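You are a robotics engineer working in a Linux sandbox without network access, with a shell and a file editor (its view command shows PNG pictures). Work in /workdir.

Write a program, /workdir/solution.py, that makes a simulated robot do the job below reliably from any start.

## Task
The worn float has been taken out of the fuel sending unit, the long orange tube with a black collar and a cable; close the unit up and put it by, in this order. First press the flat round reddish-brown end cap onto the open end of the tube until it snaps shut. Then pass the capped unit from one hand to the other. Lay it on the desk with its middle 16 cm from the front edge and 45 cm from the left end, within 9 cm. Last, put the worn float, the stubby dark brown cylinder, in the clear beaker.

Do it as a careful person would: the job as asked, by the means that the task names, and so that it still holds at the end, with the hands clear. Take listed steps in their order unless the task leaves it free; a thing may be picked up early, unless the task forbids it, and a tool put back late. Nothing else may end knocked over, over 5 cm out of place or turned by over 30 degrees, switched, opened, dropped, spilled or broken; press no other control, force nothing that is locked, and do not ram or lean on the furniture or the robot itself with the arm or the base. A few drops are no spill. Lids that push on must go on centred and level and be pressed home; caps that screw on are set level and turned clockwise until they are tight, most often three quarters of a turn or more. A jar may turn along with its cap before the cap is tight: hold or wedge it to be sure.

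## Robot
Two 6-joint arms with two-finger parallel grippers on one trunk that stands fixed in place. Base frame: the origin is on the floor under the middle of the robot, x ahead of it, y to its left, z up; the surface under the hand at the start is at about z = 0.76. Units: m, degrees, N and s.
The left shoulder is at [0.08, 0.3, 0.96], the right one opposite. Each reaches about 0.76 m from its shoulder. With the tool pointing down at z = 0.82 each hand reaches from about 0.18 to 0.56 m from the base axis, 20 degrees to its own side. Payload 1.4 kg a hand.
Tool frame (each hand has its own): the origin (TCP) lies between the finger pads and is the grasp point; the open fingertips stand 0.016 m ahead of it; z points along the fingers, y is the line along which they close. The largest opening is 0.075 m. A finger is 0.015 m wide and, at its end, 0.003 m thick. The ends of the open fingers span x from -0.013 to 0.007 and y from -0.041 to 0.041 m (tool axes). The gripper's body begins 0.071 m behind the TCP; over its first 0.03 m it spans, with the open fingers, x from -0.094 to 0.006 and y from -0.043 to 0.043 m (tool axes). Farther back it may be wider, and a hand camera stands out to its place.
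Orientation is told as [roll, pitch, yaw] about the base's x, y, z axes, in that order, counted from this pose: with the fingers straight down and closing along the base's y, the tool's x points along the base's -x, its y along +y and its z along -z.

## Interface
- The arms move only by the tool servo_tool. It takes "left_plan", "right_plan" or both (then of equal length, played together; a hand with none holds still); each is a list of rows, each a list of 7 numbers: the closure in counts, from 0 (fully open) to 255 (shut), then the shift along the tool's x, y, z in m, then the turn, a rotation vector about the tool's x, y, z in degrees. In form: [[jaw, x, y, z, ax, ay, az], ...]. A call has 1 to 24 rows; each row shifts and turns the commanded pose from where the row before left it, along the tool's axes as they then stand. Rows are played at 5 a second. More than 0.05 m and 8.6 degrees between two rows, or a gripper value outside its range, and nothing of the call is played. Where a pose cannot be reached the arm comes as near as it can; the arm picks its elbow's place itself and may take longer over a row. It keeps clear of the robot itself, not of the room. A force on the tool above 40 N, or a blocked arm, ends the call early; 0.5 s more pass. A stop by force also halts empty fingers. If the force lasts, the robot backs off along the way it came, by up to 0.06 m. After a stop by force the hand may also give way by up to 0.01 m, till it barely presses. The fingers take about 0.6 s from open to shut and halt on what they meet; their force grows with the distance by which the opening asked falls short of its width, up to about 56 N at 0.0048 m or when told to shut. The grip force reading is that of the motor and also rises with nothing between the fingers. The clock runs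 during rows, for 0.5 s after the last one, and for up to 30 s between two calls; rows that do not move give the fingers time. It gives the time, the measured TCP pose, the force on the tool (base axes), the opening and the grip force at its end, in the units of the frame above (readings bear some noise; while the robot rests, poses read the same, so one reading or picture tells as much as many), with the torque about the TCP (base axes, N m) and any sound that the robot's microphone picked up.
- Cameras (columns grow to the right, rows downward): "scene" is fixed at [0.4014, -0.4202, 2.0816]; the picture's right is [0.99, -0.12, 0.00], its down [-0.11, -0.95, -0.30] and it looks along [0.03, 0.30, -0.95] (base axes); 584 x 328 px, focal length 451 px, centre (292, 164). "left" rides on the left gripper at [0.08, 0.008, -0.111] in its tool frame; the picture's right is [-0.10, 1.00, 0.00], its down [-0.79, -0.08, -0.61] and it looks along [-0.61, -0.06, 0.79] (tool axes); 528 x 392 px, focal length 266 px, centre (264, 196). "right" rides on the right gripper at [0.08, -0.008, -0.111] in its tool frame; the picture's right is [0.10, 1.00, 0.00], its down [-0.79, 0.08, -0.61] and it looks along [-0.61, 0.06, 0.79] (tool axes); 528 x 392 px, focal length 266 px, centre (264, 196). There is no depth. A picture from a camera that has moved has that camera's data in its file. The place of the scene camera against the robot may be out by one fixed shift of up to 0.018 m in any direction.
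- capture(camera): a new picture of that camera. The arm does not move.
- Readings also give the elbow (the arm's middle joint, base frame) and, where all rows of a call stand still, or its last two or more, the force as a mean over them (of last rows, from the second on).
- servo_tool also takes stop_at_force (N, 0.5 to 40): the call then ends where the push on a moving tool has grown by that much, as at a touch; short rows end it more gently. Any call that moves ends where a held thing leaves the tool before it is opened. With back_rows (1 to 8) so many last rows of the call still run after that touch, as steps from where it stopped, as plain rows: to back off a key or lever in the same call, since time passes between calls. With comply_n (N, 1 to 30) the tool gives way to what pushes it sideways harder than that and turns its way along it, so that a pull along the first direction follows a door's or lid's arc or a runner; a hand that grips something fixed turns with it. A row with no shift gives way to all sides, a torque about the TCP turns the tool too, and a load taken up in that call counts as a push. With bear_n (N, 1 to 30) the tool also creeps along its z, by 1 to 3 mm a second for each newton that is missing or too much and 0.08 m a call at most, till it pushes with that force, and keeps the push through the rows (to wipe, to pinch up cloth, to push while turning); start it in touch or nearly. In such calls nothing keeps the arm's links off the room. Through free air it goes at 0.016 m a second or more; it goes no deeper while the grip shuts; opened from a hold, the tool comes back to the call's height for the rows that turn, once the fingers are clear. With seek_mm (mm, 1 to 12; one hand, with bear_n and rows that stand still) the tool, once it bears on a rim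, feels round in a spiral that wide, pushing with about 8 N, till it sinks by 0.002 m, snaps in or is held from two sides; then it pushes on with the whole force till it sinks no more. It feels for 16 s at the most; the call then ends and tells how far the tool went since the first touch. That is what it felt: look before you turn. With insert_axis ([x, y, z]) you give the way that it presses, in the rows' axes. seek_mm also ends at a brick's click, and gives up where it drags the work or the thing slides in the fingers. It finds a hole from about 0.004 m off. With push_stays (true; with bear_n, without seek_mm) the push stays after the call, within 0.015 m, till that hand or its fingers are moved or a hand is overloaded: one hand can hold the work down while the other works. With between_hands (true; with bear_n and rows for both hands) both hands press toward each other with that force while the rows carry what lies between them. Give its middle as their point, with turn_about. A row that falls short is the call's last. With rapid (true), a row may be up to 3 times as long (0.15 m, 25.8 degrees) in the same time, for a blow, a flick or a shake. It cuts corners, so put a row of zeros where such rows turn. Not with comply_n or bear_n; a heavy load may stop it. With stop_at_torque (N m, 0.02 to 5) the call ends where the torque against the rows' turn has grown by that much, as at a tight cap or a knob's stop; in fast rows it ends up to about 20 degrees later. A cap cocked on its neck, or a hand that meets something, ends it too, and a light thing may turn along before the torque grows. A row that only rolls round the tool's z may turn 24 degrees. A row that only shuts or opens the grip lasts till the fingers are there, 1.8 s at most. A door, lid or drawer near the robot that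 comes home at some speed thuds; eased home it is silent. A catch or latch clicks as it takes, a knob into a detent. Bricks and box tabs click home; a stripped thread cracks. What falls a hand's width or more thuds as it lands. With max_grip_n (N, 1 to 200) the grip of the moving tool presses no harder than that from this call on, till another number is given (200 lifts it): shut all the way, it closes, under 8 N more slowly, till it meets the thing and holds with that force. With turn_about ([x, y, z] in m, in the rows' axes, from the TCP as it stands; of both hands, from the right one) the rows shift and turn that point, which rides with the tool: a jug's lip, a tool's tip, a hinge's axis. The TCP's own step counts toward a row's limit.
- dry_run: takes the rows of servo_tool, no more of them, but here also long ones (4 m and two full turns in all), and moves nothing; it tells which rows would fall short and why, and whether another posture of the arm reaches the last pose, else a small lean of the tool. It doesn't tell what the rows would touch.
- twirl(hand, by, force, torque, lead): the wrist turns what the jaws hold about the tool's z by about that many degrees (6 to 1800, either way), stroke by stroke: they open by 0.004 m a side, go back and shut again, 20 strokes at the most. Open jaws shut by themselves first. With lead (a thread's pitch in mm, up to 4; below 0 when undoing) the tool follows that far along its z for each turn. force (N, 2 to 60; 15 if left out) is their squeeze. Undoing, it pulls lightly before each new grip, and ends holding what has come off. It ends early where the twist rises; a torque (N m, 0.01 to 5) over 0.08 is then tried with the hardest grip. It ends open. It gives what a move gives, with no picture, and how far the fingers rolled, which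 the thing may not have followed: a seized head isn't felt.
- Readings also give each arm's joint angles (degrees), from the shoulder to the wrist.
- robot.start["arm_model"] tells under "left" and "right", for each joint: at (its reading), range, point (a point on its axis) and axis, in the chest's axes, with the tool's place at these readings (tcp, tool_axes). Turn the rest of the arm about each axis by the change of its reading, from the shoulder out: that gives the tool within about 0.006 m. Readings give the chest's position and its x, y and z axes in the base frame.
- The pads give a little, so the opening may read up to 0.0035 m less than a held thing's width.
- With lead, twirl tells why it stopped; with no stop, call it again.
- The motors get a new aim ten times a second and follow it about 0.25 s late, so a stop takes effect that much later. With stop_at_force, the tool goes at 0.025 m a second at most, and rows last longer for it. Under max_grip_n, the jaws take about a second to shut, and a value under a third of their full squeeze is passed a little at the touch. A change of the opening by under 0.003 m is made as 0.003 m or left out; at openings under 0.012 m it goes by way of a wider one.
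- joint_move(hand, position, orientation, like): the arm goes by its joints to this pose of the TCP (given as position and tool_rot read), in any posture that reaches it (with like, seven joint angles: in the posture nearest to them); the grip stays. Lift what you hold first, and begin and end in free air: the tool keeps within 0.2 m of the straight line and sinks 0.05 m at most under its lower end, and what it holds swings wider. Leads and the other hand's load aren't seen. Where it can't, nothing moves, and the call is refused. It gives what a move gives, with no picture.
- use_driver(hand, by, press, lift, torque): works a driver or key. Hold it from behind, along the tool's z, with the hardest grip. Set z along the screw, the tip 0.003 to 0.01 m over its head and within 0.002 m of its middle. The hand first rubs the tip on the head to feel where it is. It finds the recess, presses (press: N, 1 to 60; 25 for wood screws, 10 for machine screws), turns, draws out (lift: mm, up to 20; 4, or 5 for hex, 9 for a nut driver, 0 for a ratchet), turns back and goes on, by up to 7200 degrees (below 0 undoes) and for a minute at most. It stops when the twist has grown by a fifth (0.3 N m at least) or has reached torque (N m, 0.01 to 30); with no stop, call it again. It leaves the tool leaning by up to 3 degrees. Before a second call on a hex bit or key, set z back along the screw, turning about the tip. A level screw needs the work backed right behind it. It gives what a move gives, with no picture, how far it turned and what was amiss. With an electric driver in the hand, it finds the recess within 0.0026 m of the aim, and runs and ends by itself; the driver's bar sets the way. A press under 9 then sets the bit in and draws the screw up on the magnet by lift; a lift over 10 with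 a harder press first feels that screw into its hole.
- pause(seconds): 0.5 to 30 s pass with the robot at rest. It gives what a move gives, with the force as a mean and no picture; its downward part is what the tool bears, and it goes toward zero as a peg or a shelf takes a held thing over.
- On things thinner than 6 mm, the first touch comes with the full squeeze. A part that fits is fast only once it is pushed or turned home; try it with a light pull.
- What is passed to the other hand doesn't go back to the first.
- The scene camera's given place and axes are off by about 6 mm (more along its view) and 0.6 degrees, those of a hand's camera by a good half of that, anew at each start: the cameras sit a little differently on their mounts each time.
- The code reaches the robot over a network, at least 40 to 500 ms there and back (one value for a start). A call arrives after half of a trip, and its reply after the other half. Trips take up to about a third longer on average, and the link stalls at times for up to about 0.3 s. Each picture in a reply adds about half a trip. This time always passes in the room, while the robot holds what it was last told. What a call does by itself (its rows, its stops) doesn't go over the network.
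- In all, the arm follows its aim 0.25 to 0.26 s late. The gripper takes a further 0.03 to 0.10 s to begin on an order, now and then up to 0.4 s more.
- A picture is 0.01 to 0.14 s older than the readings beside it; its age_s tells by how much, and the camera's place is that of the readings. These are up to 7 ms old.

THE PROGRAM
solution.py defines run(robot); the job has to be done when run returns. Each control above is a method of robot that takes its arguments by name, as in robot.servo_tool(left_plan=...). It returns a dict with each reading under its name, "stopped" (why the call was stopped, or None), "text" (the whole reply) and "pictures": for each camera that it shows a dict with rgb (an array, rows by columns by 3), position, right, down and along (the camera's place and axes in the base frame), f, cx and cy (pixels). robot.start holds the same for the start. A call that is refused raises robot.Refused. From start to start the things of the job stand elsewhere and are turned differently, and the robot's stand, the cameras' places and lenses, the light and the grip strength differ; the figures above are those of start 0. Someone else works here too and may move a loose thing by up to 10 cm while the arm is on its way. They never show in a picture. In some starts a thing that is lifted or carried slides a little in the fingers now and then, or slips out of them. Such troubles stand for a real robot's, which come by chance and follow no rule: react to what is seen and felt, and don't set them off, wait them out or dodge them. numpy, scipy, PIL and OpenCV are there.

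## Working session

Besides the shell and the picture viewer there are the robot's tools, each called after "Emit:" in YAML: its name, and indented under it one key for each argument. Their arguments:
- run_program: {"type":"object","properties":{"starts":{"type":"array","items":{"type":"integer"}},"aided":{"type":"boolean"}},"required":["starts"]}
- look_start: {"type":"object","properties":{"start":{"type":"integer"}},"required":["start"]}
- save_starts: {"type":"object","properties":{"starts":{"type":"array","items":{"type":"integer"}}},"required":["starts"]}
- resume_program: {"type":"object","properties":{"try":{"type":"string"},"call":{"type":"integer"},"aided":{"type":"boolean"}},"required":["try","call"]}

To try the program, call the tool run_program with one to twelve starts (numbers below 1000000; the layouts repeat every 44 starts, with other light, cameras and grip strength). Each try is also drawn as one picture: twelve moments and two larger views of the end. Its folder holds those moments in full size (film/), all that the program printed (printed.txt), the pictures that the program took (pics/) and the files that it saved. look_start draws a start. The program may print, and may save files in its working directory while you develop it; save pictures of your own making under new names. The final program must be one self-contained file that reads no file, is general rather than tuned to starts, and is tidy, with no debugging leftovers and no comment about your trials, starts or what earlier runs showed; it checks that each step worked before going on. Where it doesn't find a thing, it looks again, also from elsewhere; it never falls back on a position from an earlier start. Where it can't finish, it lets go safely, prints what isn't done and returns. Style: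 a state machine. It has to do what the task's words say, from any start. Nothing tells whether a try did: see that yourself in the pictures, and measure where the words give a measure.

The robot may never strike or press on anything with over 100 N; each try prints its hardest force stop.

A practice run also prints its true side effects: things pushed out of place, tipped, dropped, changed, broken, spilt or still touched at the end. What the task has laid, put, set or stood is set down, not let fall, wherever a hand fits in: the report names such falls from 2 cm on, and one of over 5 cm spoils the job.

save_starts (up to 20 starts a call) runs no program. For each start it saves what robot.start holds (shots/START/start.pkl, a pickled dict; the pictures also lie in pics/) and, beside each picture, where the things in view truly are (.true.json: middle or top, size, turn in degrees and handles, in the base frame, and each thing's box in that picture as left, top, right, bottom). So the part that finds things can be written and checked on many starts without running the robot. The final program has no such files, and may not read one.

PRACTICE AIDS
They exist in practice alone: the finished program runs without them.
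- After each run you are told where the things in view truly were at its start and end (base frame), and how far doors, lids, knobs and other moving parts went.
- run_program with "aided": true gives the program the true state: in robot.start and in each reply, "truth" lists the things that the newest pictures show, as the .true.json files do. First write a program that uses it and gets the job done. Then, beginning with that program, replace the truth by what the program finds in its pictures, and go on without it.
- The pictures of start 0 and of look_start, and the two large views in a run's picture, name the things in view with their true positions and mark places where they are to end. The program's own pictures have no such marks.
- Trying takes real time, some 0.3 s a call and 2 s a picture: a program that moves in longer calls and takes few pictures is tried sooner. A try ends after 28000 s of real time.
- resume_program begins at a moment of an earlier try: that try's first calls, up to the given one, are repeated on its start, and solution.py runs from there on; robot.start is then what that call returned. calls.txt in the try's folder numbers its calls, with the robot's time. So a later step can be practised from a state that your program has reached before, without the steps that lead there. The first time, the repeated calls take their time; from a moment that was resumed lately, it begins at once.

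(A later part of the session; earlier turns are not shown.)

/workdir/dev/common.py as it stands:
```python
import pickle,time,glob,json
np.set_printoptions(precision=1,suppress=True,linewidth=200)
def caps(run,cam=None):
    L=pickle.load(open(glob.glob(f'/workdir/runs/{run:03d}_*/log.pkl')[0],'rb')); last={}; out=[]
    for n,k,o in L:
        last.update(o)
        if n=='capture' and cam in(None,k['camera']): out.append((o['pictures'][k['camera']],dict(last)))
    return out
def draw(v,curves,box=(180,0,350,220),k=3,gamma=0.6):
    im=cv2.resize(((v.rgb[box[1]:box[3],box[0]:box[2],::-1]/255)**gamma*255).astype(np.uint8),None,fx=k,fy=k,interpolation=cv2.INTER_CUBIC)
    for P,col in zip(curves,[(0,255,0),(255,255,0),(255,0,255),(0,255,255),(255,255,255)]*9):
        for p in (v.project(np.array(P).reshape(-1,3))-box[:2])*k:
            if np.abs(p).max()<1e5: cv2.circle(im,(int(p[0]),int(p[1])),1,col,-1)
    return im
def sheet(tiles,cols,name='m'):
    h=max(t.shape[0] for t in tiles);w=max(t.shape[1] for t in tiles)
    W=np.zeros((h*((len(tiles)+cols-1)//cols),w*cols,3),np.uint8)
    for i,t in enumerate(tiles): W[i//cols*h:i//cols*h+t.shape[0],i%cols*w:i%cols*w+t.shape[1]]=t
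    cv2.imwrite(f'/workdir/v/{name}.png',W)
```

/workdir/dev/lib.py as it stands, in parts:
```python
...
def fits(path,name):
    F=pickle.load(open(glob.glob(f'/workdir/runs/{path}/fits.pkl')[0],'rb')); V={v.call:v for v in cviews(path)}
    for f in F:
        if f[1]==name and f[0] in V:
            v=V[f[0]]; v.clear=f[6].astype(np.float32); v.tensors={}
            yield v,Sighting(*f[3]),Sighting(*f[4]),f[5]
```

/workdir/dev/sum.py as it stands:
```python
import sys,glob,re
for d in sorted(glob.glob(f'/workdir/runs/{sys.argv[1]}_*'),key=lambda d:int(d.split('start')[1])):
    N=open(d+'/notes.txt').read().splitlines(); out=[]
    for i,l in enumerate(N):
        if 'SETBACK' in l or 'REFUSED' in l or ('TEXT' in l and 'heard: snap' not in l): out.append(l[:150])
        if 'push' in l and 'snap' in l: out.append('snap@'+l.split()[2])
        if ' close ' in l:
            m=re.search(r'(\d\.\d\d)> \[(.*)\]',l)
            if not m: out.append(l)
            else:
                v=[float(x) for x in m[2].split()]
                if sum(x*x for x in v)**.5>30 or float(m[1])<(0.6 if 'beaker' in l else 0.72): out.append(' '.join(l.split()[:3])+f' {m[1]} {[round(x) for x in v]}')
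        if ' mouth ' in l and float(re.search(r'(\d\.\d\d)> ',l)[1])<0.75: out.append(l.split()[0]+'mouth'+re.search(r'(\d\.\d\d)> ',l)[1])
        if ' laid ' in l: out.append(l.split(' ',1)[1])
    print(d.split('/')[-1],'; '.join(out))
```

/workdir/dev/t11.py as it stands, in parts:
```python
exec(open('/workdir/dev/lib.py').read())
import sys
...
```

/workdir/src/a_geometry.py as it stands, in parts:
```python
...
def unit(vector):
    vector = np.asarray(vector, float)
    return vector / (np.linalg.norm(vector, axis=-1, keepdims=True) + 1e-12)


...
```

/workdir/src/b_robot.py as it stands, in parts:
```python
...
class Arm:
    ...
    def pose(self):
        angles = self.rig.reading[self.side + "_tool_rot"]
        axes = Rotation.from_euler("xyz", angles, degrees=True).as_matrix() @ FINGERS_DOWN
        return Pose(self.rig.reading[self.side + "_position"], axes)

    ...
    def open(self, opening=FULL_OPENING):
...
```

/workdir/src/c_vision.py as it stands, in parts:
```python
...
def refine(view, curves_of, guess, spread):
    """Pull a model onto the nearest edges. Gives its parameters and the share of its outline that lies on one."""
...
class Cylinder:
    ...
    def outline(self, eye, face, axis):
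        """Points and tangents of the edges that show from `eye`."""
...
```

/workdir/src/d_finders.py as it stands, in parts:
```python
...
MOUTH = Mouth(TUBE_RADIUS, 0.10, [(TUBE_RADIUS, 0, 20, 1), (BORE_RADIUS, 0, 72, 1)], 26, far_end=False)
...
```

Emit:
run_program:
  starts: [9,10,11,12,13,14,15,16,17,18,20,21]

```text
start 9: the program ran to its end; ended at 249 s after 203 calls; force stops 0; side effects: none; picture: runs/027_start9/film.png
truly, at the start (base frame, m): fuel sending unit middle [0.413, 0.247, 0.794], turned -152.0 degrees; desk front top [0.461, -0.258, 0.76], turned -83.0 degrees; old sender float middle [0.425, -0.183, 0.775], turned -126.0 degrees; lab beaker middle [0.556, -0.154, 0.807], turned -113.0 degrees; sender connector middle [0.321, 0.196, 0.767], turned 74.0 degrees; sender cable middle [0.484, 0.172, 0.782]; connector latch middle [0.305, 0.184, 0.767], turned to -0.0 degrees (shut 0.0, open 14.0); sender end cap middle [0.431, -0.01, 0.765], turned -83.0 degrees; fuse holder cap middle [0.698, -0.201, 0.821], turned -83.0 degrees; tester switch middle [0.693, -0.16, 0.814], turned to -10.0 degrees (shut -10.0, open 10.0); test probe middle [0.592, 0.022, 0.768], turned 115.0 degrees; one amp fuse middle [0.724, -0.266, 0.767], turned -88.0 degrees; five amp fuse middle [0.727, -0.29, 0.767], turned -78.0 degrees; fuse dish middle [0.727, -0.291, 0.77], turned -83.0 degrees; one amp fuse middle [0.73, -0.277, 0.767], turned -83.0 degrees; smoked five amp fuse middle [0.73, -0.313, 0.767], turned -83.0 degrees
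truly, at the end (base frame, m): fuel sending unit middle [0.463, 0.104, 0.795], turned 120.0 degrees; desk front top [0.461, -0.258, 0.76], turned -83.0 degrees; old sender float middle [0.544, -0.163, 0.779], turned -131.0 degrees; lab beaker middle [0.555, -0.157, 0.807], turned -116.0 degrees
truly, parts that move: connector latch turns from 0 (shut) to 14 (open) degrees: -0 at the start, -0 to -0 on the way, -0 at the end; tester switch turns from -10 (shut) to 10 (open) degrees: -10 at the start, -10 to -10 on the way, -10 at the end; multimeter dial turns from 0 (shut) to 135 (open) degrees: 0 at the start, 0 to 0 on the way, 0 at the end; caliper slider slides from 0 (shut) to 150 (open) mm: 0 at the start, 0 to 0 on the way, 0 at the end; fuel gauge needle turns from 0 (shut) to 100 (open) degrees: -0 at the start, -0 to -0 on the way, -0 at the end
press_cap: the cap did not snap shut

start 10: the program ran to its end; ended at 201 s after 148 calls; force stops 0; side effects: none; picture: runs/027_start10/film.png
truly, at the start (base frame, m): fuel sending unit middle [0.487, 0.268, 0.794], turned -154.0 degrees; desk front top [0.517, -0.238, 0.76], turned -85.0 degrees; old sender float middle [0.447, -0.087, 0.775], turned 124.0 degrees; lab beaker middle [0.587, -0.1, 0.807], turned 106.0 degrees; sender connector middle [0.393, 0.22, 0.767], turned 72.0 degrees; connector latch middle [0.377, 0.209, 0.767], turned to -0.0 degrees (shut 0.0, open 14.0); sender cable middle [0.555, 0.191, 0.782]; sender end cap middle [0.496, 0.011, 0.765], turned -85.0 degrees; keyboard tray middle [0.596, -0.111, 0.648], slid to 0.0 (shut 0.0, open 0.28); fuse holder cap middle [0.756, -0.19, 0.821], turned -85.0 degrees; test probe middle [0.658, 0.037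, 0.768], turned 113.0 degrees; tester switch middle [0.752, -0.149, 0.814], turned to -10.0 degrees (shut -10.0, open 10.0); fuse dish middle [0.782, -0.281, 0.77], turned -85.0 degrees; test probe middle [0.684, 0.03, 0.768], turned 108.0 degrees; fuel gauge tester middle [0.78, -0.135, 0.795], turned -85.0 degrees; black lead plug middle [0.75, 0.085, 0.797], turned -65.0 degrees
truly, at the end (base frame, m): fuel sending unit middle [0.508, 0.11, 0.794], turned 129.0 degrees; desk front top [0.517, -0.238, 0.76], turned -85.0 degrees; old sender float middle [0.589, -0.102, 0.779], turned 137.0 degrees; lab beaker middle [0.587, -0.101, 0.807], turned 105.0 degrees
truly, parts that move: connector latch turns from 0 (shut) to 14 (open) degrees: -0 at the start, -0 to -0 on the way, -0 at the end; keyboard tray slides from 0 (shut) to 280 (open) mm: 0 at the start, 0 to 0 on the way, 0 at the end; tester switch turns from -10 (shut) to 10 (open) degrees: -10 at the start, -10 to -10 on the way, -10 at the end; multimeter dial turns from 0 (shut) to 135 (open) degrees: 0 at the start, 0 to 0 on the way, 0 at the end
hand_over: the right hand does not see the unit

start 11: the program ran to its end; ended at 245 s after 161 calls; force stops 0; side effects: none; picture: runs/027_start11/film.png
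truly, at the start (base frame, m): fuel sending unit middle [0.503, 0.222, 0.794], turned -160.0 degrees; desk front top [0.48, -0.285, 0.76], turned -91.0 degrees; old sender float middle [0.396, -0.092, 0.775], turned 126.0 degrees; lab beaker middle [0.586, -0.28, 0.807], turned -57.0 degrees; sender connector middle [0.404, 0.184, 0.767], turned 66.0 degrees; connector latch middle [0.387, 0.175, 0.767], turned to -0.0 degrees (shut 0.0, open 14.0); sender cable middle [0.562, 0.138, 0.782]; sender end cap middle [0.484, -0.035, 0.765], turned -91.0 degrees; fuse holder cap middle [0.722, -0.261, 0.821], turned -91.0 degrees; tester switch middle [0.723, -0.22, 0.814], turned to -10.0 degrees (shut -10.0, open 10.0); fuse dish middle [0.738, -0.354, 0.77], turned -91.0 degrees; fuel gauge tester middle [0.752, -0.21, 0.795], turned -91.0 degrees; test probe middle [0.648, -0.026, 0.768], turned 107.0 degrees; test probe middle [0.674, -0.035, 0.768], turned 103.0 degrees; tester battery middle [0.795, -0.165, 0.796], turned -91.0 degrees
truly, at the end (base frame, m): fuel sending unit middle [0.515, 0.052, 0.794], turned -140.0 degrees; desk front top [0.48, -0.285, 0.76], turned -91.0 degrees; old sender float middle [0.592, -0.275, 0.779], turned 91.0 degrees; lab beaker middle [0.585, -0.281, 0.807], turned -57.0 degrees
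truly, parts that move: connector latch turns from 0 (shut) to 14 (open) degrees: -0 at the start, -0 to -0 on the way, -0 at the end; tester switch turns from -10 (shut) to 10 (open) degrees: -10 at the start, -10 to -10 on the way, -10 at the end; multimeter dial turns from 0 (shut) to 135 (open) degrees: 0 at the start, 0 to 0 on the way, 0 at the end; fuel gauge needle turns from 0 (shut) to 100 (open) degrees: -0 at the start, -0 to -0 on the way, -0 at the end; keyboard tray slides from 0 (shut) to 280 (open) mm: 0 at the start, 0 to 0 on the way, 0 at the end
press_cap: the cap did not snap shut

start 12: the program ran to its end; ended at 209 s after 129 calls; force stops 0; side effects: none; picture: runs/027_start12/film.png
truly, at the start (base frame, m): fuel sending unit middle [0.478, 0.24, 0.794], turned -160.0 degrees; desk front top [0.455, -0.266, 0.76], turned -91.0 degrees; old sender float middle [0.448, -0.113, 0.775], turned -164.0 degrees; lab beaker middle [0.566, -0.158, 0.807], turned -85.0 degrees; sender connector middle [0.38, 0.202, 0.767], turned 66.0 degrees; connector latch middle [0.362, 0.193, 0.767], turned to -0.0 degrees (shut 0.0, open 14.0); sender cable middle [0.537, 0.156, 0.782]; sender end cap middle [0.459, -0.016, 0.765], turned -91.0 degrees; tester switch middle [0.698, -0.202, 0.814], turned to -10.0 degrees (shut -10.0, open 10.0); fuse dish middle [0.713, -0.336, 0.77], turned -91.0 degrees; fuel gauge tester middle [0.727, -0.192, 0.795], turned -91.0 degrees; test probe middle [0.623, -0.008, 0.768], turned 107.0 degrees; test probe middle [0.649, -0.017, 0.768], turned 102.0 degrees; tester battery middle [0.77, -0.147, 0.796], turned -91.0 degrees; black lead plug middle [0.721, 0.031, 0.797], turned -71.0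 degrees
truly, at the end (base frame, m): fuel sending unit middle [0.498, 0.092, 0.795], turned 114.0 degrees; desk front top [0.455, -0.266, 0.76], turned -91.0 degrees; old sender float middle [0.564, -0.158, 0.779], turned -177.0 degrees; lab beaker middle [0.566, -0.157, 0.807], turned -85.0 degrees
truly, parts that move: connector latch turns from 0 (shut) to 14 (open) degrees: -0 at the start, -0 to -0 on the way, -0 at the end; tester switch turns from -10 (shut) to 10 (open) degrees: -10 at the start, -10 to -10 on the way, -10 at the end; multimeter dial turns from 0 (shut) to 135 (open) degrees: 0 at the start, 0 to 0 on the way, 0 at the end; fuel gauge needle turns from 0 (shut) to 100 (open) degrees: -0 at the start, -0 to -0 on the way, -0 at the end; caliper slider slides from 0 (shut) to 150 (open) mm: 0 at the start, 0 to 0 on the way, 0 at the end

start 13: the program ran to its end; ended at 181 s after 131 calls; force stops 0; side effects: none; picture: runs/027_start13/film.png
truly, at the start (base frame, m): fuel sending unit middle [0.449, 0.238, 0.794], turned -158.0 degrees; desk front top [0.447, -0.269, 0.76], turned -89.0 degrees; old sender float middle [0.356, -0.021, 0.775], turned 41.0 degrees; lab beaker middle [0.533, -0.137, 0.807], turned -144.0 degrees; sender connector middle [0.352, 0.195, 0.767], turned 68.0 degrees; connector latch middle [0.335, 0.186, 0.767], turned to -0.0 degrees (shut 0.0, open 14.0); sender cable middle [0.512, 0.156, 0.782]; fuse holder cap middle [0.689, -0.236, 0.821], turned -89.0 degrees; sender end cap middle [0.441, -0.02, 0.765], turned -89.0 degrees; tester switch middle [0.688, -0.195, 0.814], turned to -10.0 degrees (shut -10.0, open 10.0); fuse dish middle [0.709, -0.328, 0.77], turned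 -89.0 degrees; smoked five amp fuse middle [0.709, -0.351, 0.767], turned -89.0 degrees; fuel gauge tester middle [0.716, -0.183, 0.795], turned -89.0 degrees; test probe middle [0.605, -0.004, 0.768], turned 109.0 degrees; test probe middle [0.631, -0.012, 0.768], turned 105.0 degrees; tester battery middle [0.757, -0.137, 0.796], turned -89.0 degrees
truly, at the end (base frame, m): fuel sending unit middle [0.476, 0.085, 0.794], turned 90.0 degrees; desk front top [0.447, -0.269, 0.76], turned -89.0 degrees; old sender float middle [0.524, -0.13, 0.779], turned -6.0 degrees; lab beaker middle [0.532, -0.139, 0.807], turned -143.0 degrees
truly, parts that move: connector latch turns from 0 (shut) to 14 (open) degrees: -0 at the start, -0 to -0 on the way, -0 at the end; tester switch turns from -10 (shut) to 10 (open) degrees: -10 at the start, -10 to -10 on the way, -10 at the end; multimeter dial turns from 0 (shut) to 135 (open) degrees: 0 at the start, 0 to 0 on the way, 0 at the end; fuel gauge needle turns from 0 (shut) to 100 (open) degrees: -0 at the start, -0 to -0 on the way, -0 at the end

start 14: the program ran to its end; ended at 235 s after 161 calls; force stops 0; side effects: none; picture: runs/027_start14/film.png
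truly, at the start (base frame, m): fuel sending unit middle [0.486, 0.15, 0.794], turned -166.0 degrees; desk front top [0.414, -0.352, 0.76], turned -97.0 degrees; old sender float middle [0.355, -0.121, 0.775], turned -58.0 degrees; lab beaker middle [0.423, -0.272, 0.807], turned -75.0 degrees; sender connector middle [0.384, 0.122, 0.767], turned 60.0 degrees; connector latch middle [0.366, 0.114, 0.767], turned to -0.0 degrees (shut 0.0, open 14.0); sender end cap middle [0.442, -0.104, 0.765], turned -97.0 degrees; fuse holder cap middle [0.657, -0.352, 0.821], turned -97.0 degrees; fuel gauge tester middle [0.692, -0.304, 0.795], turned -97.0 degrees; sender cable middle [0.537, 0.06, 0.782]; test probe middle [0.606, -0.111, 0.768], turned 101.0 degrees; test probe middle [0.631, -0.122, 0.768], turned 97.0 degrees; fuse dish middle [0.664, -0.447, 0.77], turned -97.0 degrees; tester battery middle [0.739, -0.264, 0.796], turned -97.0 degrees; red lead plug middle [0.721, -0.116, 0.797], turned -77.0 degrees; black lead plug middle [0.707, -0.082, 0.797], turned -77.0 degrees
truly, at the end (base frame, m): fuel sending unit middle [0.478, -0.002, 0.794], turned -179.0 degrees; desk front top [0.414, -0.352, 0.76], turned -97.0 degrees; lab beaker middle [0.423, -0.272, 0.807], turned -75.0 degrees
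truly, parts that move: connector latch turns from 0 (shut) to 14 (open) degrees: -0 at the start, -0 to -0 on the way, -0 at the end; multimeter dial turns from 0 (shut) to 135 (open) degrees: 0 at the start, 0 to 0 on the way, 0 at the end; fuel gauge needle turns from 0 (shut) to 100 (open) degrees: -0 at the start, -0 to -0 on the way, -0 at the end; tester switch turns from -10 (shut) to 10 (open) degrees: -10 at the start, -10 to -10 on the way, -10 at the end
press_cap: the cap did not snap shut

start 15: the program ran to its end; ended at 227 s after 139 calls; force stops 0; side effects: none; picture: runs/027_start15/film.png
truly, at the start (base frame, m): fuel sending unit middle [0.467, 0.181, 0.794], turned -163.0 degrees; desk front top [0.423, -0.325, 0.76], turned -93.0 degrees; old sender float middle [0.362, -0.251, 0.775], turned 58.0 degrees; lab beaker middle [0.442, -0.309, 0.807], turned -67.0 degrees; sender connector middle [0.367, 0.147, 0.767], turned 63.0 degrees; connector latch middle [0.35, 0.138, 0.767], turned to -0.0 degrees (shut 0.0, open 14.0); sender end cap middle [0.438, -0.075, 0.765], turned -93.0 degrees; sender cable middle [0.523, 0.094, 0.782]; fuse holder cap middle [0.666, -0.311, 0.821], turned -93.0 degrees; tester switch middle [0.668, -0.271, 0.814], turned to -10.0 degrees (shut -10.0, open 10.0); fuel gauge tester middle [0.697, -0.261, 0.795], turned -93.0 degrees; fuse dish middle [0.678, -0.405, 0.77], turned -93.0 degrees; smoked five amp fuse middle [0.677, -0.428, 0.767], turned -93.0 degrees; test probe middle [0.602, -0.073, 0.768], turned 104.0 degrees; test probe middle [0.627, -0.083, 0.768], turned 100.0 degrees; tester battery middle [0.743, -0.219, 0.796], turned -93.0 degrees
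truly, at the end (base frame, m): fuel sending unit middle [0.478, 0.015, 0.795], turned 130.0 degrees; old sender float middle [0.445, -0.302, 0.779], turned -18.0 degrees; lab beaker middle [0.44, -0.309, 0.807], turned -67.0 degrees
truly, parts that move: connector latch turns from 0 (shut) to 14 (open) degrees: -0 at the start, -0 to -0 on the way, -0 at the end; tester switch turns from -10 (shut) to 10 (open) degrees: -10 at the start, -10 to -10 on the way, -10 at the end; multimeter dial turns from 0 (shut) to 135 (open) degrees: 0 at the start, 0 to 0 on the way, 0 at the end; caliper slider slides from 0 (shut) to 150 (open) mm: 0 at the start, 0 to 0 on the way, 0 at the end

start 16: the program ran to its end; ended at 205 s after 140 calls; force stops 0; side effects: none; picture: runs/027_start16/film.png
truly, at the start (base frame, m): fuel sending unit middle [0.412, 0.196, 0.794], turned -155.0 degrees; desk front top [0.436, -0.311, 0.76], turned -86.0 degrees; old sender float middle [0.492, -0.116, 0.775], turned 26.0 degrees; lab beaker middle [0.494, -0.293, 0.807], turned -81.0 degrees; sender connector middle [0.317, 0.149, 0.767], turned 71.0 degrees; sender cable middle [0.479, 0.118, 0.782]; sender end cap middle [0.417, -0.061, 0.765], turned -86.0 degrees; fuse holder cap middle [0.675, -0.265, 0.821], turned -86.0 degrees; tester switch middle [0.672, -0.224, 0.814], turned to -10.0 degrees (shut -10.0, open 10.0); fuel gauge tester middle [0.7, -0.211, 0.795], turned -86.0 degrees; fuse dish middle [0.7, -0.356, 0.77], turned -86.0 degrees; test probe middle [0.58, -0.037, 0.768], turned 112.0 degrees; test probe middle [0.606, -0.044, 0.768], turned 108.0 degrees; tester battery middle [0.739, -0.162, 0.796], turned -86.0 degrees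; black lead plug middle [0.673, 0.01, 0.797], turned -66.0 degrees; red lead plug middle [0.693, -0.02, 0.797], turned -66.0 degrees
truly, at the end (base frame, m): fuel sending unit middle [0.463, 0.026, 0.795], turned 124.0 degrees; desk front top [0.436, -0.311, 0.76], turned -86.0 degrees; old sender float middle [0.503, -0.289, 0.779], turned 30.0 degrees; lab beaker middle [0.494, -0.294, 0.807], turned -81.0 degrees
truly, parts that move: tester switch turns from -10 (shut) to 10 (open) degrees: -10 at the start, -10 to -10 on the way, -10 at the end; multimeter dial turns from 0 (shut) to 135 (open) degrees: 0 at the start, 0 to 0 on the way, 0 at the end; connector latch turns from 0 (shut) to 14 (open) degrees: -0 at the start, -0 to -0 on the way, -0 at the end; fuel gauge needle turns from 0 (shut) to 100 (open) degrees: -0 at the start, -0 to -0 on the way, -0 at the end; caliper slider slides from 0 (shut) to 150 (open) mm: 0 at the start, 0 to 0 on the way, 0 at the end

start 17: the program ran to its end; ended at 232 s after 166 calls; force stops 0; side effects: none; picture: runs/027_start17/film.png
truly, at the start (base frame, m): fuel sending unit middle [0.429, 0.291, 0.794], turned -154.0 degrees; desk front top [0.459, -0.216, 0.76], turned -85.0 degrees; old sender float middle [0.479, -0.117, 0.775], turned -38.0 degrees; lab beaker middle [0.479, -0.213, 0.807], turned -63.0 degrees; sender connector middle [0.335, 0.242, 0.767], turned 72.0 degrees; connector latch middle [0.319, 0.232, 0.767], turned to -0.0 degrees (shut 0.0, open 14.0); sender cable middle [0.497, 0.213, 0.782]; sender end cap middle [0.438, 0.033, 0.765], turned -85.0 degrees; test probe middle [0.6, 0.06, 0.768], turned 113.0 degrees; fuse holder cap middle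 [0.698, -0.166, 0.821], turned -85.0 degrees; five amp fuse middle [0.724, -0.256, 0.767], turned -80.0 degrees; fuse dish middle [0.724, -0.258, 0.77], turned -85.0 degrees; test probe middle [0.626, 0.053, 0.768], turned 109.0 degrees; one amp fuse middle [0.722, -0.232, 0.767], turned -90.0 degrees; tester switch middle [0.695, -0.126, 0.814], turned to -10.0 degrees (shut -10.0, open 10.0); fifteen amp fuse middle [0.729, -0.268, 0.767], turned -90.0 degrees
truly, at the end (base frame, m): fuel sending unit middle [0.468, 0.122, 0.795], turned 129.0 degrees; desk front top [0.459, -0.216, 0.76], turned -85.0 degrees; old sender float middle [0.489, -0.215, 0.78], turned 5.0 degrees; lab beaker middle [0.479, -0.215, 0.807], turned -67.0 degrees
truly, parts that move: connector latch turns from 0 (shut) to 14 (open) degrees: -0 at the start, -0 to -0 on the way, -0 at the end; tester switch turns from -10 (shut) to 10 (open) degrees: -10 at the start, -10 to -10 on the way, -10 at the end; fuel gauge needle turns from 0 (shut) to 100 (open) degrees: -0 at the start, -0 to -0 on the way, -0 at the end; multimeter dial turns from 0 (shut) to 135 (open) degrees: 0 at the start, 0 to 0 on the way, 0 at the end; caliper slider slides from 0 (shut) to 150 (open) mm: 0 at the start, 0 to 0 on the way, 0 at the end
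press_cap: the cap did not snap shut

start 18: the program ran to its end; ended at 187 s after 134 calls; force stops 0; side effects: none; picture: runs/027_start18/film.png
truly, at the start (base frame, m): fuel sending unit middle [0.495, 0.219, 0.794], turned -162.0 degrees; desk front top [0.458, -0.286, 0.76], turned -93.0 degrees; old sender float middle [0.381, -0.073, 0.775], turned -108.0 degrees; lab beaker middle [0.392, -0.254, 0.807], turned 63.0 degrees; sender connector middle [0.395, 0.184, 0.767], turned 64.0 degrees; connector latch middle [0.378, 0.175, 0.767], turned to -0.0 degrees (shut 0.0, open 14.0); sender cable middle [0.552, 0.134, 0.782]; sender end cap middle [0.469, -0.037, 0.765], turned -93.0 degrees; fuse holder cap middle [0.701, -0.269, 0.821], turned -93.0 degrees; tester switch middle [0.703, -0.229, 0.814], turned to -10.0 degrees (shut -10.0, open 10.0); fuse dish middle [0.715, -0.363, 0.77], turned -93.0 degrees; fuel gauge tester middle [0.732, -0.219, 0.795], turned -93.0 degrees; test probe middle [0.633, -0.032, 0.768], turned 105.0 degrees; test probe middle [0.659, -0.042, 0.768], turned 101.0 degrees; tester battery middle [0.777, -0.176, 0.796], turned -93.0 degrees
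truly, at the end (base frame, m): fuel sending unit middle [0.512, 0.059, 0.794], turned 88.0 degrees; desk front top [0.458, -0.286, 0.76], turned -93.0 degrees; old sender float middle [0.387, -0.254, 0.779], turned -136.0 degrees; lab beaker middle [0.392, -0.254, 0.807], turned 63.0 degrees
truly, parts that move: connector latch turns from 0 (shut) to 14 (open) degrees: -0 at the start, -0 to -0 on the way, -0 at the end; tester switch turns from -10 (shut) to 10 (open) degrees: -10 at the start, -10 to -10 on the way, -10 at the end; multimeter dial turns from 0 (shut) to 135 (open) degrees: 0 at the start, 0 to 0 on the way, 0 at the end; fuel gauge needle turns from 0 (shut) to 100 (open) degrees: -0 at the start, -0 to -0 on the way, -0 at the end; keyboard tray slides from 0 (shut) to 280 (open) mm: 0 at the start, 0 to 0 on the way, 0 at the end

start 20: the program ran to its end; ended at 168 s after 132 calls; force stops 0; side effects: none; picture: runs/027_start20/film.png
truly, at the start (base frame, m): fuel sending unit middle [0.45, 0.31, 0.794], turned -153.0 degrees; old sender float middle [0.435, -0.05, 0.775], turned -170.0 degrees; lab beaker middle [0.439, -0.135, 0.807], turned -6.0 degrees; sender connector middle [0.357, 0.259, 0.767], turned 73.0 degrees; fuse holder cap middle [0.732, -0.139, 0.821], turned -83.0 degrees; sender end cap middle [0.466, 0.053, 0.765], turned -83.0 degrees; smoked five amp fuse middle [0.763, -0.252, 0.767], turned -83.0 degrees; fuse dish middle [0.761, -0.229, 0.77], turned -83.0 degrees; tester switch middle [0.727, -0.099, 0.814], turned to -10.0 degrees (shut -10.0, open 10.0); fuel gauge tester middle [0.754, -0.084, 0.795], turned -83.0 degrees; sender cable middle [0.52, 0.235, 0.782]
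truly, at the end (base frame, m): fuel sending unit middle [0.462, 0.148, 0.794], turned -152.0 degrees; desk front top [0.495, -0.195, 0.76], turned -83.0 degrees; old sender float middle [0.428, -0.136, 0.779], turned 93.0 degrees; lab beaker middle [0.439, -0.133, 0.807], turned -4.0 degrees; sender end cap middle [0.266, 0.141, 0.779], turned -85.0 degrees
truly, parts that move: tester switch turns from -10 (shut) to 10 (open) degrees: -10 at the start, -10 to -10 on the way, -10 at the end; multimeter dial turns from 0 (shut) to 135 (open) degrees: 0 at the start, 0 to 0 on the way, 0 at the end; connector latch turns from 0 (shut) to 14 (open) degrees: -0 at the start, -0 to -0 on the way, -0 at the end; fuel gauge needle turns from 0 (shut) to 100 (open) degrees: -0 at the start, -0 to -0 on the way, -0 at the end; keyboard tray slides from 0 (shut) to 280 (open) mm: 0 at the start, 0 to 0 on the way, 0 at the end

start 21: the program ran to its end; ended at 135 s after 95 calls; force stops 8, the hardest at 41 N; side effects: none; picture: runs/027_start21/film.png
truly, at the start (base frame, m): fuel sending unit middle [0.258, 0.427, 0.794], turned -128.0 degrees; desk front top [0.575, 0.03, 0.76], turned -50.0 degrees; old sender float middle [0.47, 0.257, 0.775], turned 138.0 degrees; lab beaker middle [0.434, 0.085, 0.807], turned 71.0 degrees; sender cable middle [0.357, 0.403, 0.782]; sender end cap middle [0.413, 0.22, 0.765], turned -50.0 degrees; test probe middle [0.53, 0.335, 0.768], turned 148.0 degrees; test probe middle [0.555, 0.345, 0.768], turned 144.0 degrees; keyboard middle [0.483, 0.215, 0.669], turned -49.0 degrees; black lead plug middle [0.577, 0.428, 0.797], turned -30.0 degrees; red lead plug middle [0.612, 0.416, 0.797],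 turned -30.0 degrees; multimeter dial middle [0.616, 0.465, 0.801], turned to 0.0 degrees (shut 0.0, open 135.0); keyboard tray middle [0.565, 0.179, 0.648], slid to 0.0 (shut 0.0, open 0.28); test lead middle [0.609, 0.478, 0.764]; multimeter middle [0.623, 0.478, 0.78], turned -30.0 degrees; test lead middle [0.626, 0.489, 0.766]
truly, at the end (base frame, m): fuel sending unit middle [0.259, 0.426, 0.794], turned 147.0 degrees; desk front top [0.575, 0.03, 0.76], turned -50.0 degrees; old sender float middle [0.47, 0.257, 0.775], turned 138.0 degrees; lab beaker middle [0.434, 0.085, 0.807], turned 71.0 degrees; sender cable middle [0.359, 0.405, 0.786]; sender connector middle [0.212, 0.332, 0.767], turned 108.0 degrees; sender end cap middle [0.401, 0.227, 0.765], turned -50.0 degrees; test probe middle [0.53, 0.335, 0.768], turned 148.0 degrees; test probe middle [0.555, 0.345, 0.768], turned 144.0 degrees; multimeter dial middle [0.616, 0.465, 0.801], turned to 0.0 degrees (shut 0.0, open 135.0); red lead plug middle [0.612, 0.416, 0.797], turned -30.0 degrees; test lead middle [0.609, 0.478, 0.764]; multimeter middle [0.623, 0.478, 0.78], turned -30.0 degrees
truly, parts that move: multimeter dial turns from 0 (shut) to 135 (open) degrees: 0 at the start, 0 to 0 on the way, 0 at the end; keyboard tray slides from 0 (shut) to 280 (open) mm: 0 at the start, 0 to 0 on the way, 0 at the end; tester switch turns from -10 (shut) to 10 (open) degrees: -10 at the start, -10 to -10 on the way, -10 at the end; caliper slider slides from 0 (shut) to 150 (open) mm: 0 at the start, 0 to 0 on the way, 0 at the end
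take_unit: a move was stopped (stopped in row 2 (left hand): the force on the tool passed its limit at 40 N (the readings are from after the stop); the commanded pose is now the measured one)
recover: a move was stopped (stopped in row 4 (left hand): the force on the tool passed its limit at 40 N (the readings are from after the stop); the commanded pose is now the measured one)
recover: a move was stopped (stopped in row 4 (left hand): the force on the tool passed its limit at 40 N (the readings are from after the stop); the commanded pose is now the measured one)
recover: a move was stopped (stopped in row 4 (left hand): the force on the tool passed its limit at 40 N (the readings are from after the stop); the commanded pose is now the measured one)
recover: a move was stopped (stopped in row 4 (left hand): the force on the tool passed its limit at 40 N (the readings are from after the stop); the commanded pose is now the measured one)
recover: a move was stopped (stopped in row 4 (left hand): the force on the tool passed its limit at 40 N (the readings are from after the stop); the commanded pose is now the measured one)
recover: a move was stopped (stopped in row 4 (left hand): the force on the tool passed its limit at 40 N (the readings are from after the stop); the commanded pose is now the measured one)
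Not done: press the cap onto the tube
Not done: pass the unit to the other hand
Not done: lay the unit at its place
Not done: put the float in the beaker
```

```bash
cd /workdir && python3 dev/sum.py 027
```

```text
027_start9 [14] close cap None None; [21] close cap None None; [28] close cap None None; [35] close cap None None; [42] close cap None None; [51] close cap None None; [97]mouth0.74; [113] SETBACK the cap did not snap shut; snap@12; laid [16. 8. 30.7]; [194] close beaker None None
027_start10 [52]mouth0.68; snap@15; [82] SETBACK the right hand does not see the unit; laid [-12.8 -5.8 36.4]; [139] close beaker None None
027_start11 [50]mouth0.68; [63] TEXT ['left hand out of reach, approached as far as the arm can: row 3 (row 3: joint 4 at its end (1 is at the shoulder); short by 0.004 m and 1.; [68] SETBACK the cap did not snap shut; [80]mouth0.71; snap@18; laid [ -2. -13.6 32.6]
027_start12 [51]mouth0.71; snap@18; laid [ 3.2 3.1 33.5]
027_start13 snap@18; laid [ 6.6 7.8 34.9]
027_start14 [56]mouth0.73; [75] SETBACK the cap did not snap shut; [85]mouth0.63; snap@18; laid [-6.6 2.8 31. ]
027_start15 [53]mouth0.72; snap@18; laid [ 7. -10.8 32.2]; [126] close beaker 0.58 [3, 0, -1]
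027_start16 snap@18; laid [18.8 -9.2 34.8]
027_start17 [67] TEXT ['left hand out of reach, approached as far as the arm can: row 3 (row 3: joint 4 at its end (1 is at the shoulder); short by 0.005 m and 1.; [72] SETBACK the cap did not snap shut; [84]mouth0.71; snap@18; laid [ 11.9 -15.7 34.9]
027_start18 [50]mouth0.65; snap@18; laid [ 8.7 21.1 31.8]
027_start20 [28] close unit 0.88 [38, 15, 5]; snap@18; laid [-22.8 -7.7 31. ]
027_start21 [22] close cap 0.81 [-16, 25, 11]; [49] TEXT ['stopped in row 2 (left hand): the force on the tool passed its limit at 40 N (the readings are from after the stop); the commanded pose is; [50] SETBACK a move was stopped (stopped in row 2 (left hand): the force on the tool passed its limit at 40 N (the readings are from after the stop); ; [54] TEXT ['stopped in row 4 (left hand): the force on the tool passed its limit at 40 N (the readings are from after the stop); the commanded pose is; [55] SETBACK a move was stopped (stopped in row 4 (left hand): the force on the tool passed its limit at 40 N (the readings are from after the stop); ; [59] TEXT ['stopped in row 4 (left hand): the force on the tool passed its limit at 40 N (the readings are from after the stop); the commanded pose is; [60] SETBACK a move was stopped (stopped in row 4 (left hand): the force on the tool passed its limit at 40 N (the readings are from after the stop); ; [64] TEXT ['stopped in row 4 (left hand): the force on the tool passed its limit at 40 N (the readings are from after the stop); the commanded pose is; [65] SETBACK a move was stopped (stopped in row 4 (left hand): the force on the tool passed its limit at 40 N (the readings are from after the stop); ; [69] TEXT ['stopped in row 4 (left hand): the force on the tool passed its limit at 40 N (the readings are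 from after the stop); the commanded pose is; [70] SETBACK a move was stopped (stopped in row 4 (left hand): the force on the tool passed its limit at 40 N (the readings are from after the stop); ; [74] TEXT ['stopped in row 4 (left hand): the force on the tool passed its limit at 40 N (the readings are from after the stop); the commanded pose is; [75] SETBACK a move was stopped (stopped in row 4 (left hand): the force on the tool passed its limit at 40 N (the readings are from after the stop); ; [79] TEXT ['stopped in row 4 (left hand): the force on the tool passed its limit at 40 N (the readings are from after the stop); the commanded pose is; [80] SETBACK a move was stopped (stopped in row 4 (left hand): the force on the tool passed its limit at 40 N (the readings are from after the stop); ; [92] TEXT ['stopped in row 4 (left hand): the force on the tool passed its limit at 41 N (the readings are from after the stop); the commanded pose is
```

```bash
cd /workdir && sed -i "s/print(d.split('\/')\[-1\],'; '.join(out))/print(d.split('\/')[-1],'; '.join(out)[:600])/" dev/sum.py; for s in 9 11 14 17; do echo == $s; sed -n '/STATE line_up/,/capped/p' runs/027_start$s/notes.txt | grep -v "STATE\|TEXT\|push [369] \|push 1[58] \|push 2[47] " | sed 's/ was .*//; s/<\[[^]]*\] \[[^]]*\] \(0\.[0-9]*\)> moved/\1 moved/' | cut -c1-130; done
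```

```text
== 9
[88] cap in right 0.043 <[-1.5 -0.1 11.4] [ 0.427 -0.016 0.904] 0.75>
[88] mouth 0.95 moved [ 10.6 -30. 13. ] off [ 11. -34.8 81.8] [ 1.6 -0.3]
[91] cap in right 0.043 <[-1.3 0. 11.5] [ 0.427 -0.019 0.904] 0.74>
[91] mouth 0.96 moved [-0.4 2.7 -0.5] off [-1.3 1.9 28.8] [-0.5 -1. ]
[96] trimmed 0.014 [-0.123 0.073 -0.635]
[97] mouth 0.74 moved [0.9 2. 1.4] off [ 0.2 1.6 15. ] [-1.6 -0.6]
[99] trimmed 0.004 [ 0.374 0.192 -0.2 ]
[103] push 12 [466.2 224.2 854.6] [391.3 46.3 964.2]
[106] push 21 [465.1 222.2 856. ] [390.3 46.8 963.5]
[109] push 30 [464.3 220. 857.1] [389.7 47.1 962.3]
[110] push 33 [463.8 219.3 857.9] [389.6 47.1 962.2]
[113] SETBACK the cap did not snap shut
[115] cap in right 0.043 <[-1.8 0. 11.8] [ 0.436 -0.014 0.9 ] 0.80>
[115] mouth 0.93 moved [8.3 1.6 0.9] off [10.4 1.1 73.4] [-3.2 0.2]
[119] cap in right 0.043 <[-1.9 0.1 12.3] [ 0.424 -0.013 0.905] 0.83>
[119] mouth 0.90 moved [-2.3 2.6 -1.4] off [-1. 2. 27.8] [ 3. -2.1]
[125] trimmed 0.014 [ 0.789 0.541 -0.636]
[126] mouth 0.76 moved [ 1. -0.1 1.6] off [ 1.1 0.4 14.5] [-0.2 -0.1]
[129] trimmed 0.004 [ 0.082 0.007 -0.306]
[133] push 12 [462.3 221.5 853.3] [387.6 45.2 963.1] heard: snap
[138] capped <[396.5 51.8 960.2] [ 0.399 0.741 -0.54 ] 0.78> <[393.4 45.9 959.1] [ 0.416 0.772 -0.48 ] 0.68> <[393.7 56.1 963.8] [
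== 11
[44] cap in right 0.0437 <[-0.3 0.6 8.3] [0.342 0.002 0.94 ] 0.94>
[44] mouth 0.99 moved [-1.6 27. -5.5] off [-3.4 25.1 64.2] [-4.7 -4.5]
[47] cap in right 0.0437 <[-0.2 -0.4 8.2] [0.343 0.003 0.939] 0.90>
[47] mouth 0.99 moved [ 1.3 0.4 -1.8] off [-1.5 2.1 28.3] [-1.1 0.2]
[49] trimmed 0.014 [ 0.452 -0.111 -0.811]
[50] mouth 0.68 moved [1.8 1.2 2.1] off [ 1. 1.7 15.6] [-1.8 0.3]
[53] trimmed 0.004 [0.221 0.057 0.412]
[57] push 12 [465.1 223.6 855.2] [340.4 69.3 986.7]
[60] push 21 [463.3 222. 856. ] [340.5 69.7 986. ]
[65] push 30 [472.6 235.5 841.3] [340.9 70.5 958.2]
[68] SETBACK the cap did not snap shut
[70] cap in right 0.0437 <[-0.6 -0.1 8.7] [0.338 0.002 0.941] 0.93>
[70] mouth 0.89 moved [34.5 1.9 17.4] off [35.3 1.5 87.8] [-2.8 1.2]
[73] cap in right 0.0437 <[-0.5 -0.6 8.2] [0.338 0.001 0.941] 0.91>
[73] mouth 0.99 moved [ 1.8 -1.2 -1.1] off [ 1. -1.5 28.8] [-3.1 -1. ]
[79] trimmed 0.014 [-0.037 -0.637 -0.001]
[80] mouth 0.71 moved [1.7 1.5 2. ] off [ 1.3 1.9 16.5] [-1.9 0.4]
[87] trimmed 0.004 [ 0.292 -0.564 -0.199]
[91] push 12 [468.7 235.6 839.7] [337.6 66.5 944.8]
[98] capped <[344.4 74. 945.5] [ 0.523 0.771 -0.363] 0.89> <[353.8 87.1 938.7] [ 0.527 0.733 -0.429] 0.43> <[342. 73.3 944.2] [ 0.
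== 14
[42] cap in right 0.0437 <[ 3.4 -0.1 7.9] [0.329 0.002 0.944] 0.72>
[42] mouth 0.84 moved [-34.8 -0.2 -13.3] off [-36. 0.3 56.5] [-5. 3.5]
[45] cap in right 0.0437 <[2.5 0.1 9.1] [ 0.316 -0.003 0.949] 0.72>
[45] mouth 0.87 moved [ 4.6 -0.1 0.1] off [ 5.6 0.6 28.1] [0.7 0.5]
[55] trimmed 0.014 [0.693 0.078 0.941]
[56] mouth 0.73 moved [0.8 0.6 0.5] off [ 2.1 1.4 14.6] [ 2.2 -0. ]
[61] trimmed 0.004 [-0.511 0.644 -0.106]
[65] push 12 [468.4 224.6 857. ] [ 372.2 62.8 1015.4]
[68] push 21 [467.5 221.8 858.7] [ 371.9 63.4 1014.4]
[71] push 30 [467. 219.4 859.5] [ 371.2 63.8 1013.6]
[72] push 33 [467. 218.5 860.2] [ 371.1 64.2 1013.6]
[75] SETBACK the cap did not snap shut
[77] cap in right 0.044 <[ 2. -0.3 9.4] [ 0.32 -0. 0.948] 0.76>
[77] mouth 0.96 moved [ 5.4 -4.9 -3.2] off [ 8.8 -6.4 66.8] [-0.7 -0.3]
[80] cap in right 0.044 <[ 2.1 -0.4 8.9] [0.316 0.001 0.949] 0.75>
[80] mouth 0.90 moved [ 2.8 2.5 -1.7] off [ 2.7 2.8 28.6] [0.1 0.3]
[84] trimmed 0.014 [ 0.116 0.288 -0.061]
[85] mouth 0.63 moved [ 1.9 -0.1 1.9] off [ 2. -0. 15.6] [-1.1 0.3]
[87] trimmed 0.004 [ 0.09 0.088 -0.637]
[91] push 12 [468.1 219.3 856.6] [ 371.1 54.9 1010.9]
[98] capped <[ 378.6 61.2 1009.4] [ 0.371 0.797 -0.477] 0.72> <[ 376.9 55.9 1008.4] [ 0.406 0.81 -0.422] 0.53> <[ 375.3 61.8 1006.
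== 17
[45] cap in right 0.0438 <[-0.2 1. 10.6] [ 0.329 -0.008 0.944] 0.79>
[45] mouth 0.93 moved [-14.4 1.3 -6.5] off [-10.4 0.2 61.1] [-3.7 -0.2]
[50] cap in right 0.0438 <[-0.4 0.3 11. ] [ 0.32 -0.012 0.947] 0.80>
[50] mouth 0.94 moved [ 2. 1.5 -1.6] off [ 3.5 2.1 28.2] [ 0.3 -0.2]
[52] trimmed 0.014 [-0.534 0.016 -0.086]
[53] mouth 0.79 moved [ 1.9 -1.1 2.3] off [ 1.7 -2. 16.4] [-1.1 -1. ]
[56] trimmed 0.004 [ 0.558 -0.446 0.176]
[60] push 12 [469. 226.8 853.5] [367.1 57.8 995. ]
[63] push 21 [468.2 224.4 854.8] [366.4 58.2 994.5]
[66] push 30 [466.8 222.2 856. ] [365.7 58.3 993.7]
[69] push 33 [476.7 239.7 838.8] [362.9 60.4 964.8]
[72] SETBACK the cap did not snap shut
[74] cap in right 0.0438 <[-0.2 0.4 10.9] [ 0.326 -0.004 0.945] 0.76>
[74] mouth 0.99 moved [34.4 5.2 19.4] off [35.1 4.3 88.2] [-5.8 -1.7]
[77] cap in right 0.0438 <[-0.7 -0. 10.7] [ 0.315 -0.016 0.949] 0.78>
[77] mouth 0.95 moved [ 1.5 2.9 -4.1] off [ 1.8 3.9 26.7] [-0.2 -0.3]
[80] cap in right 0.0438 <[ 0. 0.5 10.8] [ 0.312 -0.011 0.95 ] 0.81>
[80] mouth 0.93 moved [-0.6 0.1 0.6] off [-0.9 1.4 30.3] [ 0.4 -0.5]
[83] trimmed 0.014 [ 0.82 0.626 -0.073]
[84] mouth 0.71 moved [2.2 0.3 2.4] off [ 2.6 0.5 15.5] [-0.7 -0.4]
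[89] trimmed 0.004 [-0.082 -0.558 -0.541]
[93] push 12 [473.5 237.4 837.9] [357.1 58.8 955.6]
[100] capped <[364.6 65.1 957. ] [ 0.472 0.812 -0.344] 0.81> <[374.9 90.4 930.7] [ 0.439 0.837 -0.326] 0.31> <[361.7 68.4 955.4] [
```

```bash
cd /workdir && python3 dev/show.py 4 180 60 350 230 2.2 027_start9:97,111,126,134 027_start14:56,73,85,94 027_start17:53,70,84,96
```

```text
(no output)
```

View /workdir/v/m.png

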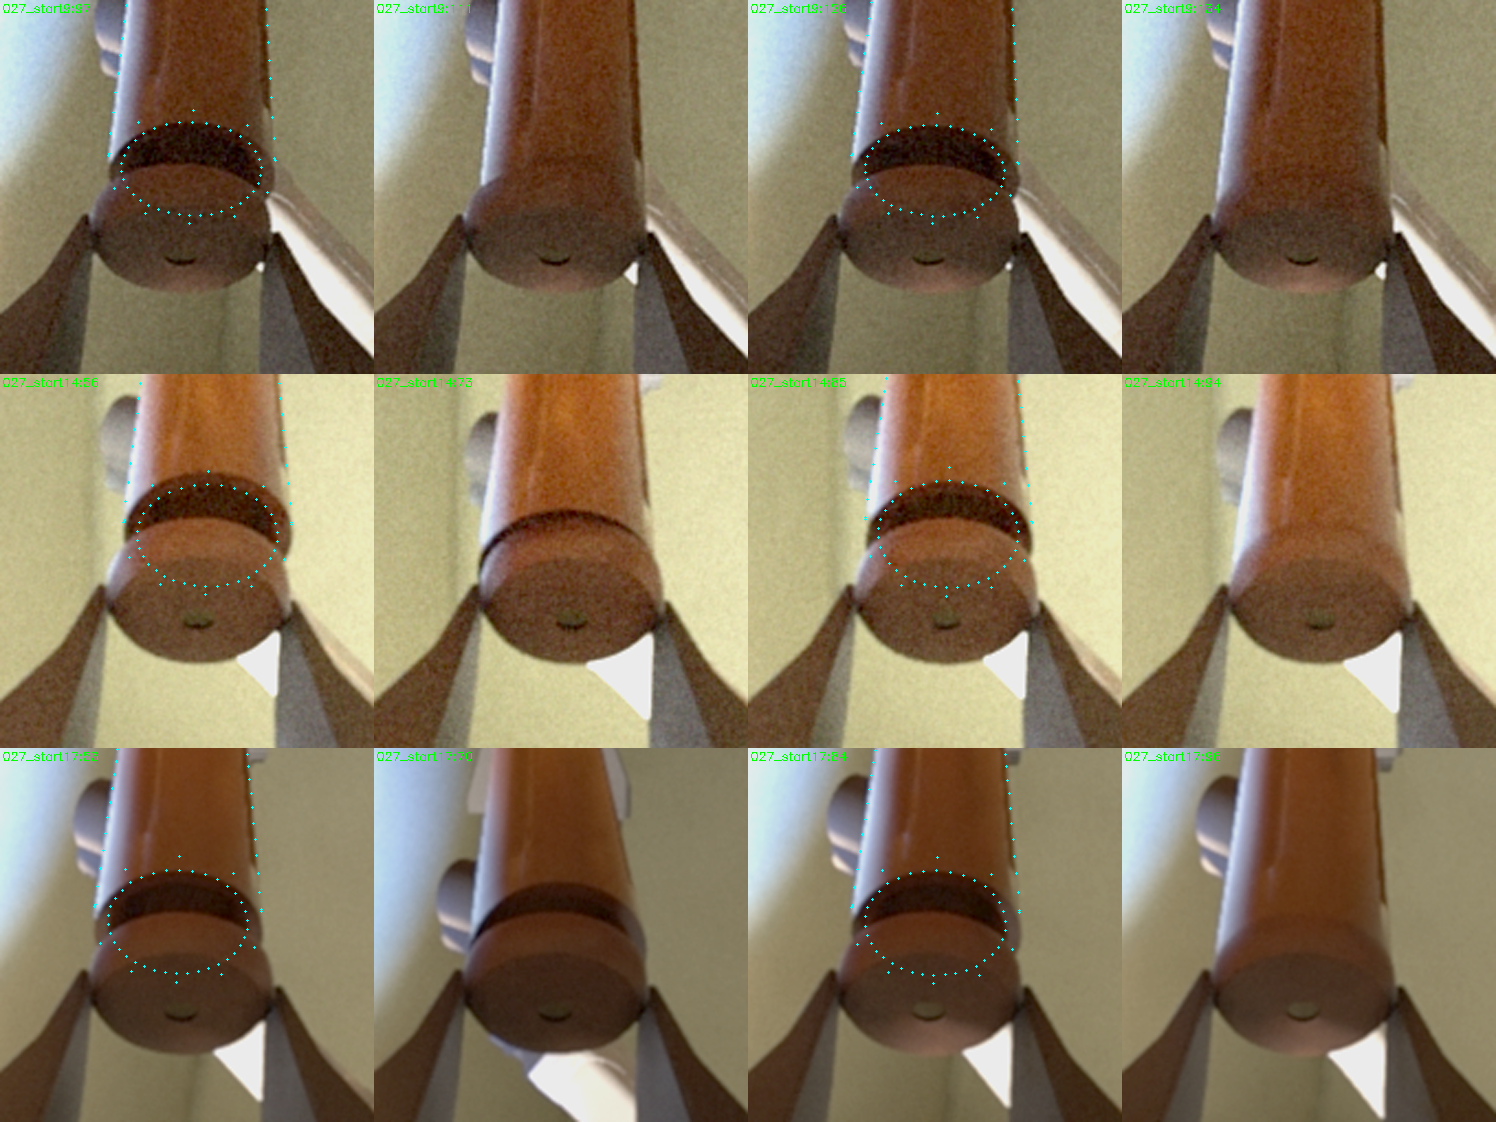

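```bash
cd /workdir && cat > dev/t12.py <<'EOF'
exec(open('/workdir/dev/lib.py').read())
import sys
for run in sorted(glob.glob('/workdir/runs/02[67]_*')):
    run=run.split('/')[-1]
    if run.endswith('21'): continue
    out=run[2:].replace('_start',':'); prev=None
    for v,f,g,a in fits(run,'MOUTH'):
        if v.opening>0.05: break
        F=np.array([unit(np.cross(v.pose.axes[:,1],g.axis)),v.pose.axes[:,1],g.axis])
        if a[0]<0.01:
            # drift square to the axis only
            ways=F[:2]
            def cv(p): return MOUTH.outline(v.origin,g.face+p[...,:2]@ways,unit(g.axis+p[...,2:]@ways))
            p,s=refine(v,cv,np.zeros(4) if a[0]<0.004 else np.r_[ways@(f.face-g.face),0,0],[0.003,0.003,0.02,0.02])
            tr=F@(v.pose.position-prev.pose.position)*1e3
            out+=f" | {tr.round().astype(int)} {(p[:2]*1e3).round(1)} {s:.2f}"
        else: out+=' ##'
        prev=v
    print(' '.join(out.split()))
EOF
python3 dev/t12.py
```

```text
6:4 ## | [ 1 6 42] [-1.4 -0.2] 0.94 | [-1 1 16] [-0.9 -0.6] 0.86
6:7 ## | [-39 9 34] [-0.1 -0.5] 0.88 | [ 1 -1 13] [1. 0.3] 0.84
7:10 ## | [-2 12 41] [-0.5 -0.5] 0.82 | [ 0 0 14] [-0. 0.6] 0.79
7:11 ## | [ 7 31 32] [0. 0.7] 0.96 | [ 0 2 15] [0.1 1.3] 0.88 ## | [41 0 57] [ 1. -1.] 0.99 | [ 4 -1 14] [-0. 1.6] 0.84
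7:12 ## | [ 4 6 38] [-0.3 0.7] 0.97 | [-2 2 14] [ 0.3 -0.1] 0.87
7:13 ## | [-46 -6 39] [5.9 2.2] 0.63 | [ 4 3 -4] [-0.3 -2.1] 0.88 | [ 0 -1 15] [2.8 1.1] 0.61
7:14 ## | [-28 -5 30] [4.5 0.1] 0.88 | [ 4 0 14] [1.1 0.7] 0.72 ## | [10 -6 37] [1.5 3.1] 0.81 | [ 2 3 15] [0.2 0.4] 0.59
7:15 ## | [ 17 -11 43] [-0.1 1.4] 0.96 | [ 0 2 14] [ 0. -1.] 0.74
7:16 ## | [ 1 -5 39] [-0.7 2. ] 0.98 | [ 0 2 14] [0.4 0.8] 0.93
7:17 ## | [-6 0 32] [1.1 1.2] 0.89 | [ 3 2 14] [ 0.4 -1.3] 0.81 ## | [47 6 54] [2.3 2.1] 0.62 | [ 2 2 -3] [-0.1 -0.3] 0.93 | [-2 1 17] [0.8 0.4] 0.79
7:18 ## | [10 11 33] [0.4 1.2] 0.83 | [ 1 2 13] [ 0.2 -0.5] 0.87
7:20 ## | [-7 29 27] [ 1.3 -1.1] 0.88 | [ 2 0 17] [ 0.6 -2.1] 0.86
7:9 ## | [ 9 -35 52] [-0.8 2.8] 0.96 | [ 0 2 15] [ 1.3 -0.6] 0.53 ## | [15 0 44] [-3.4 2.7] 0.88 | [-3 3 14] [-0.5 0.3] 0.85
```

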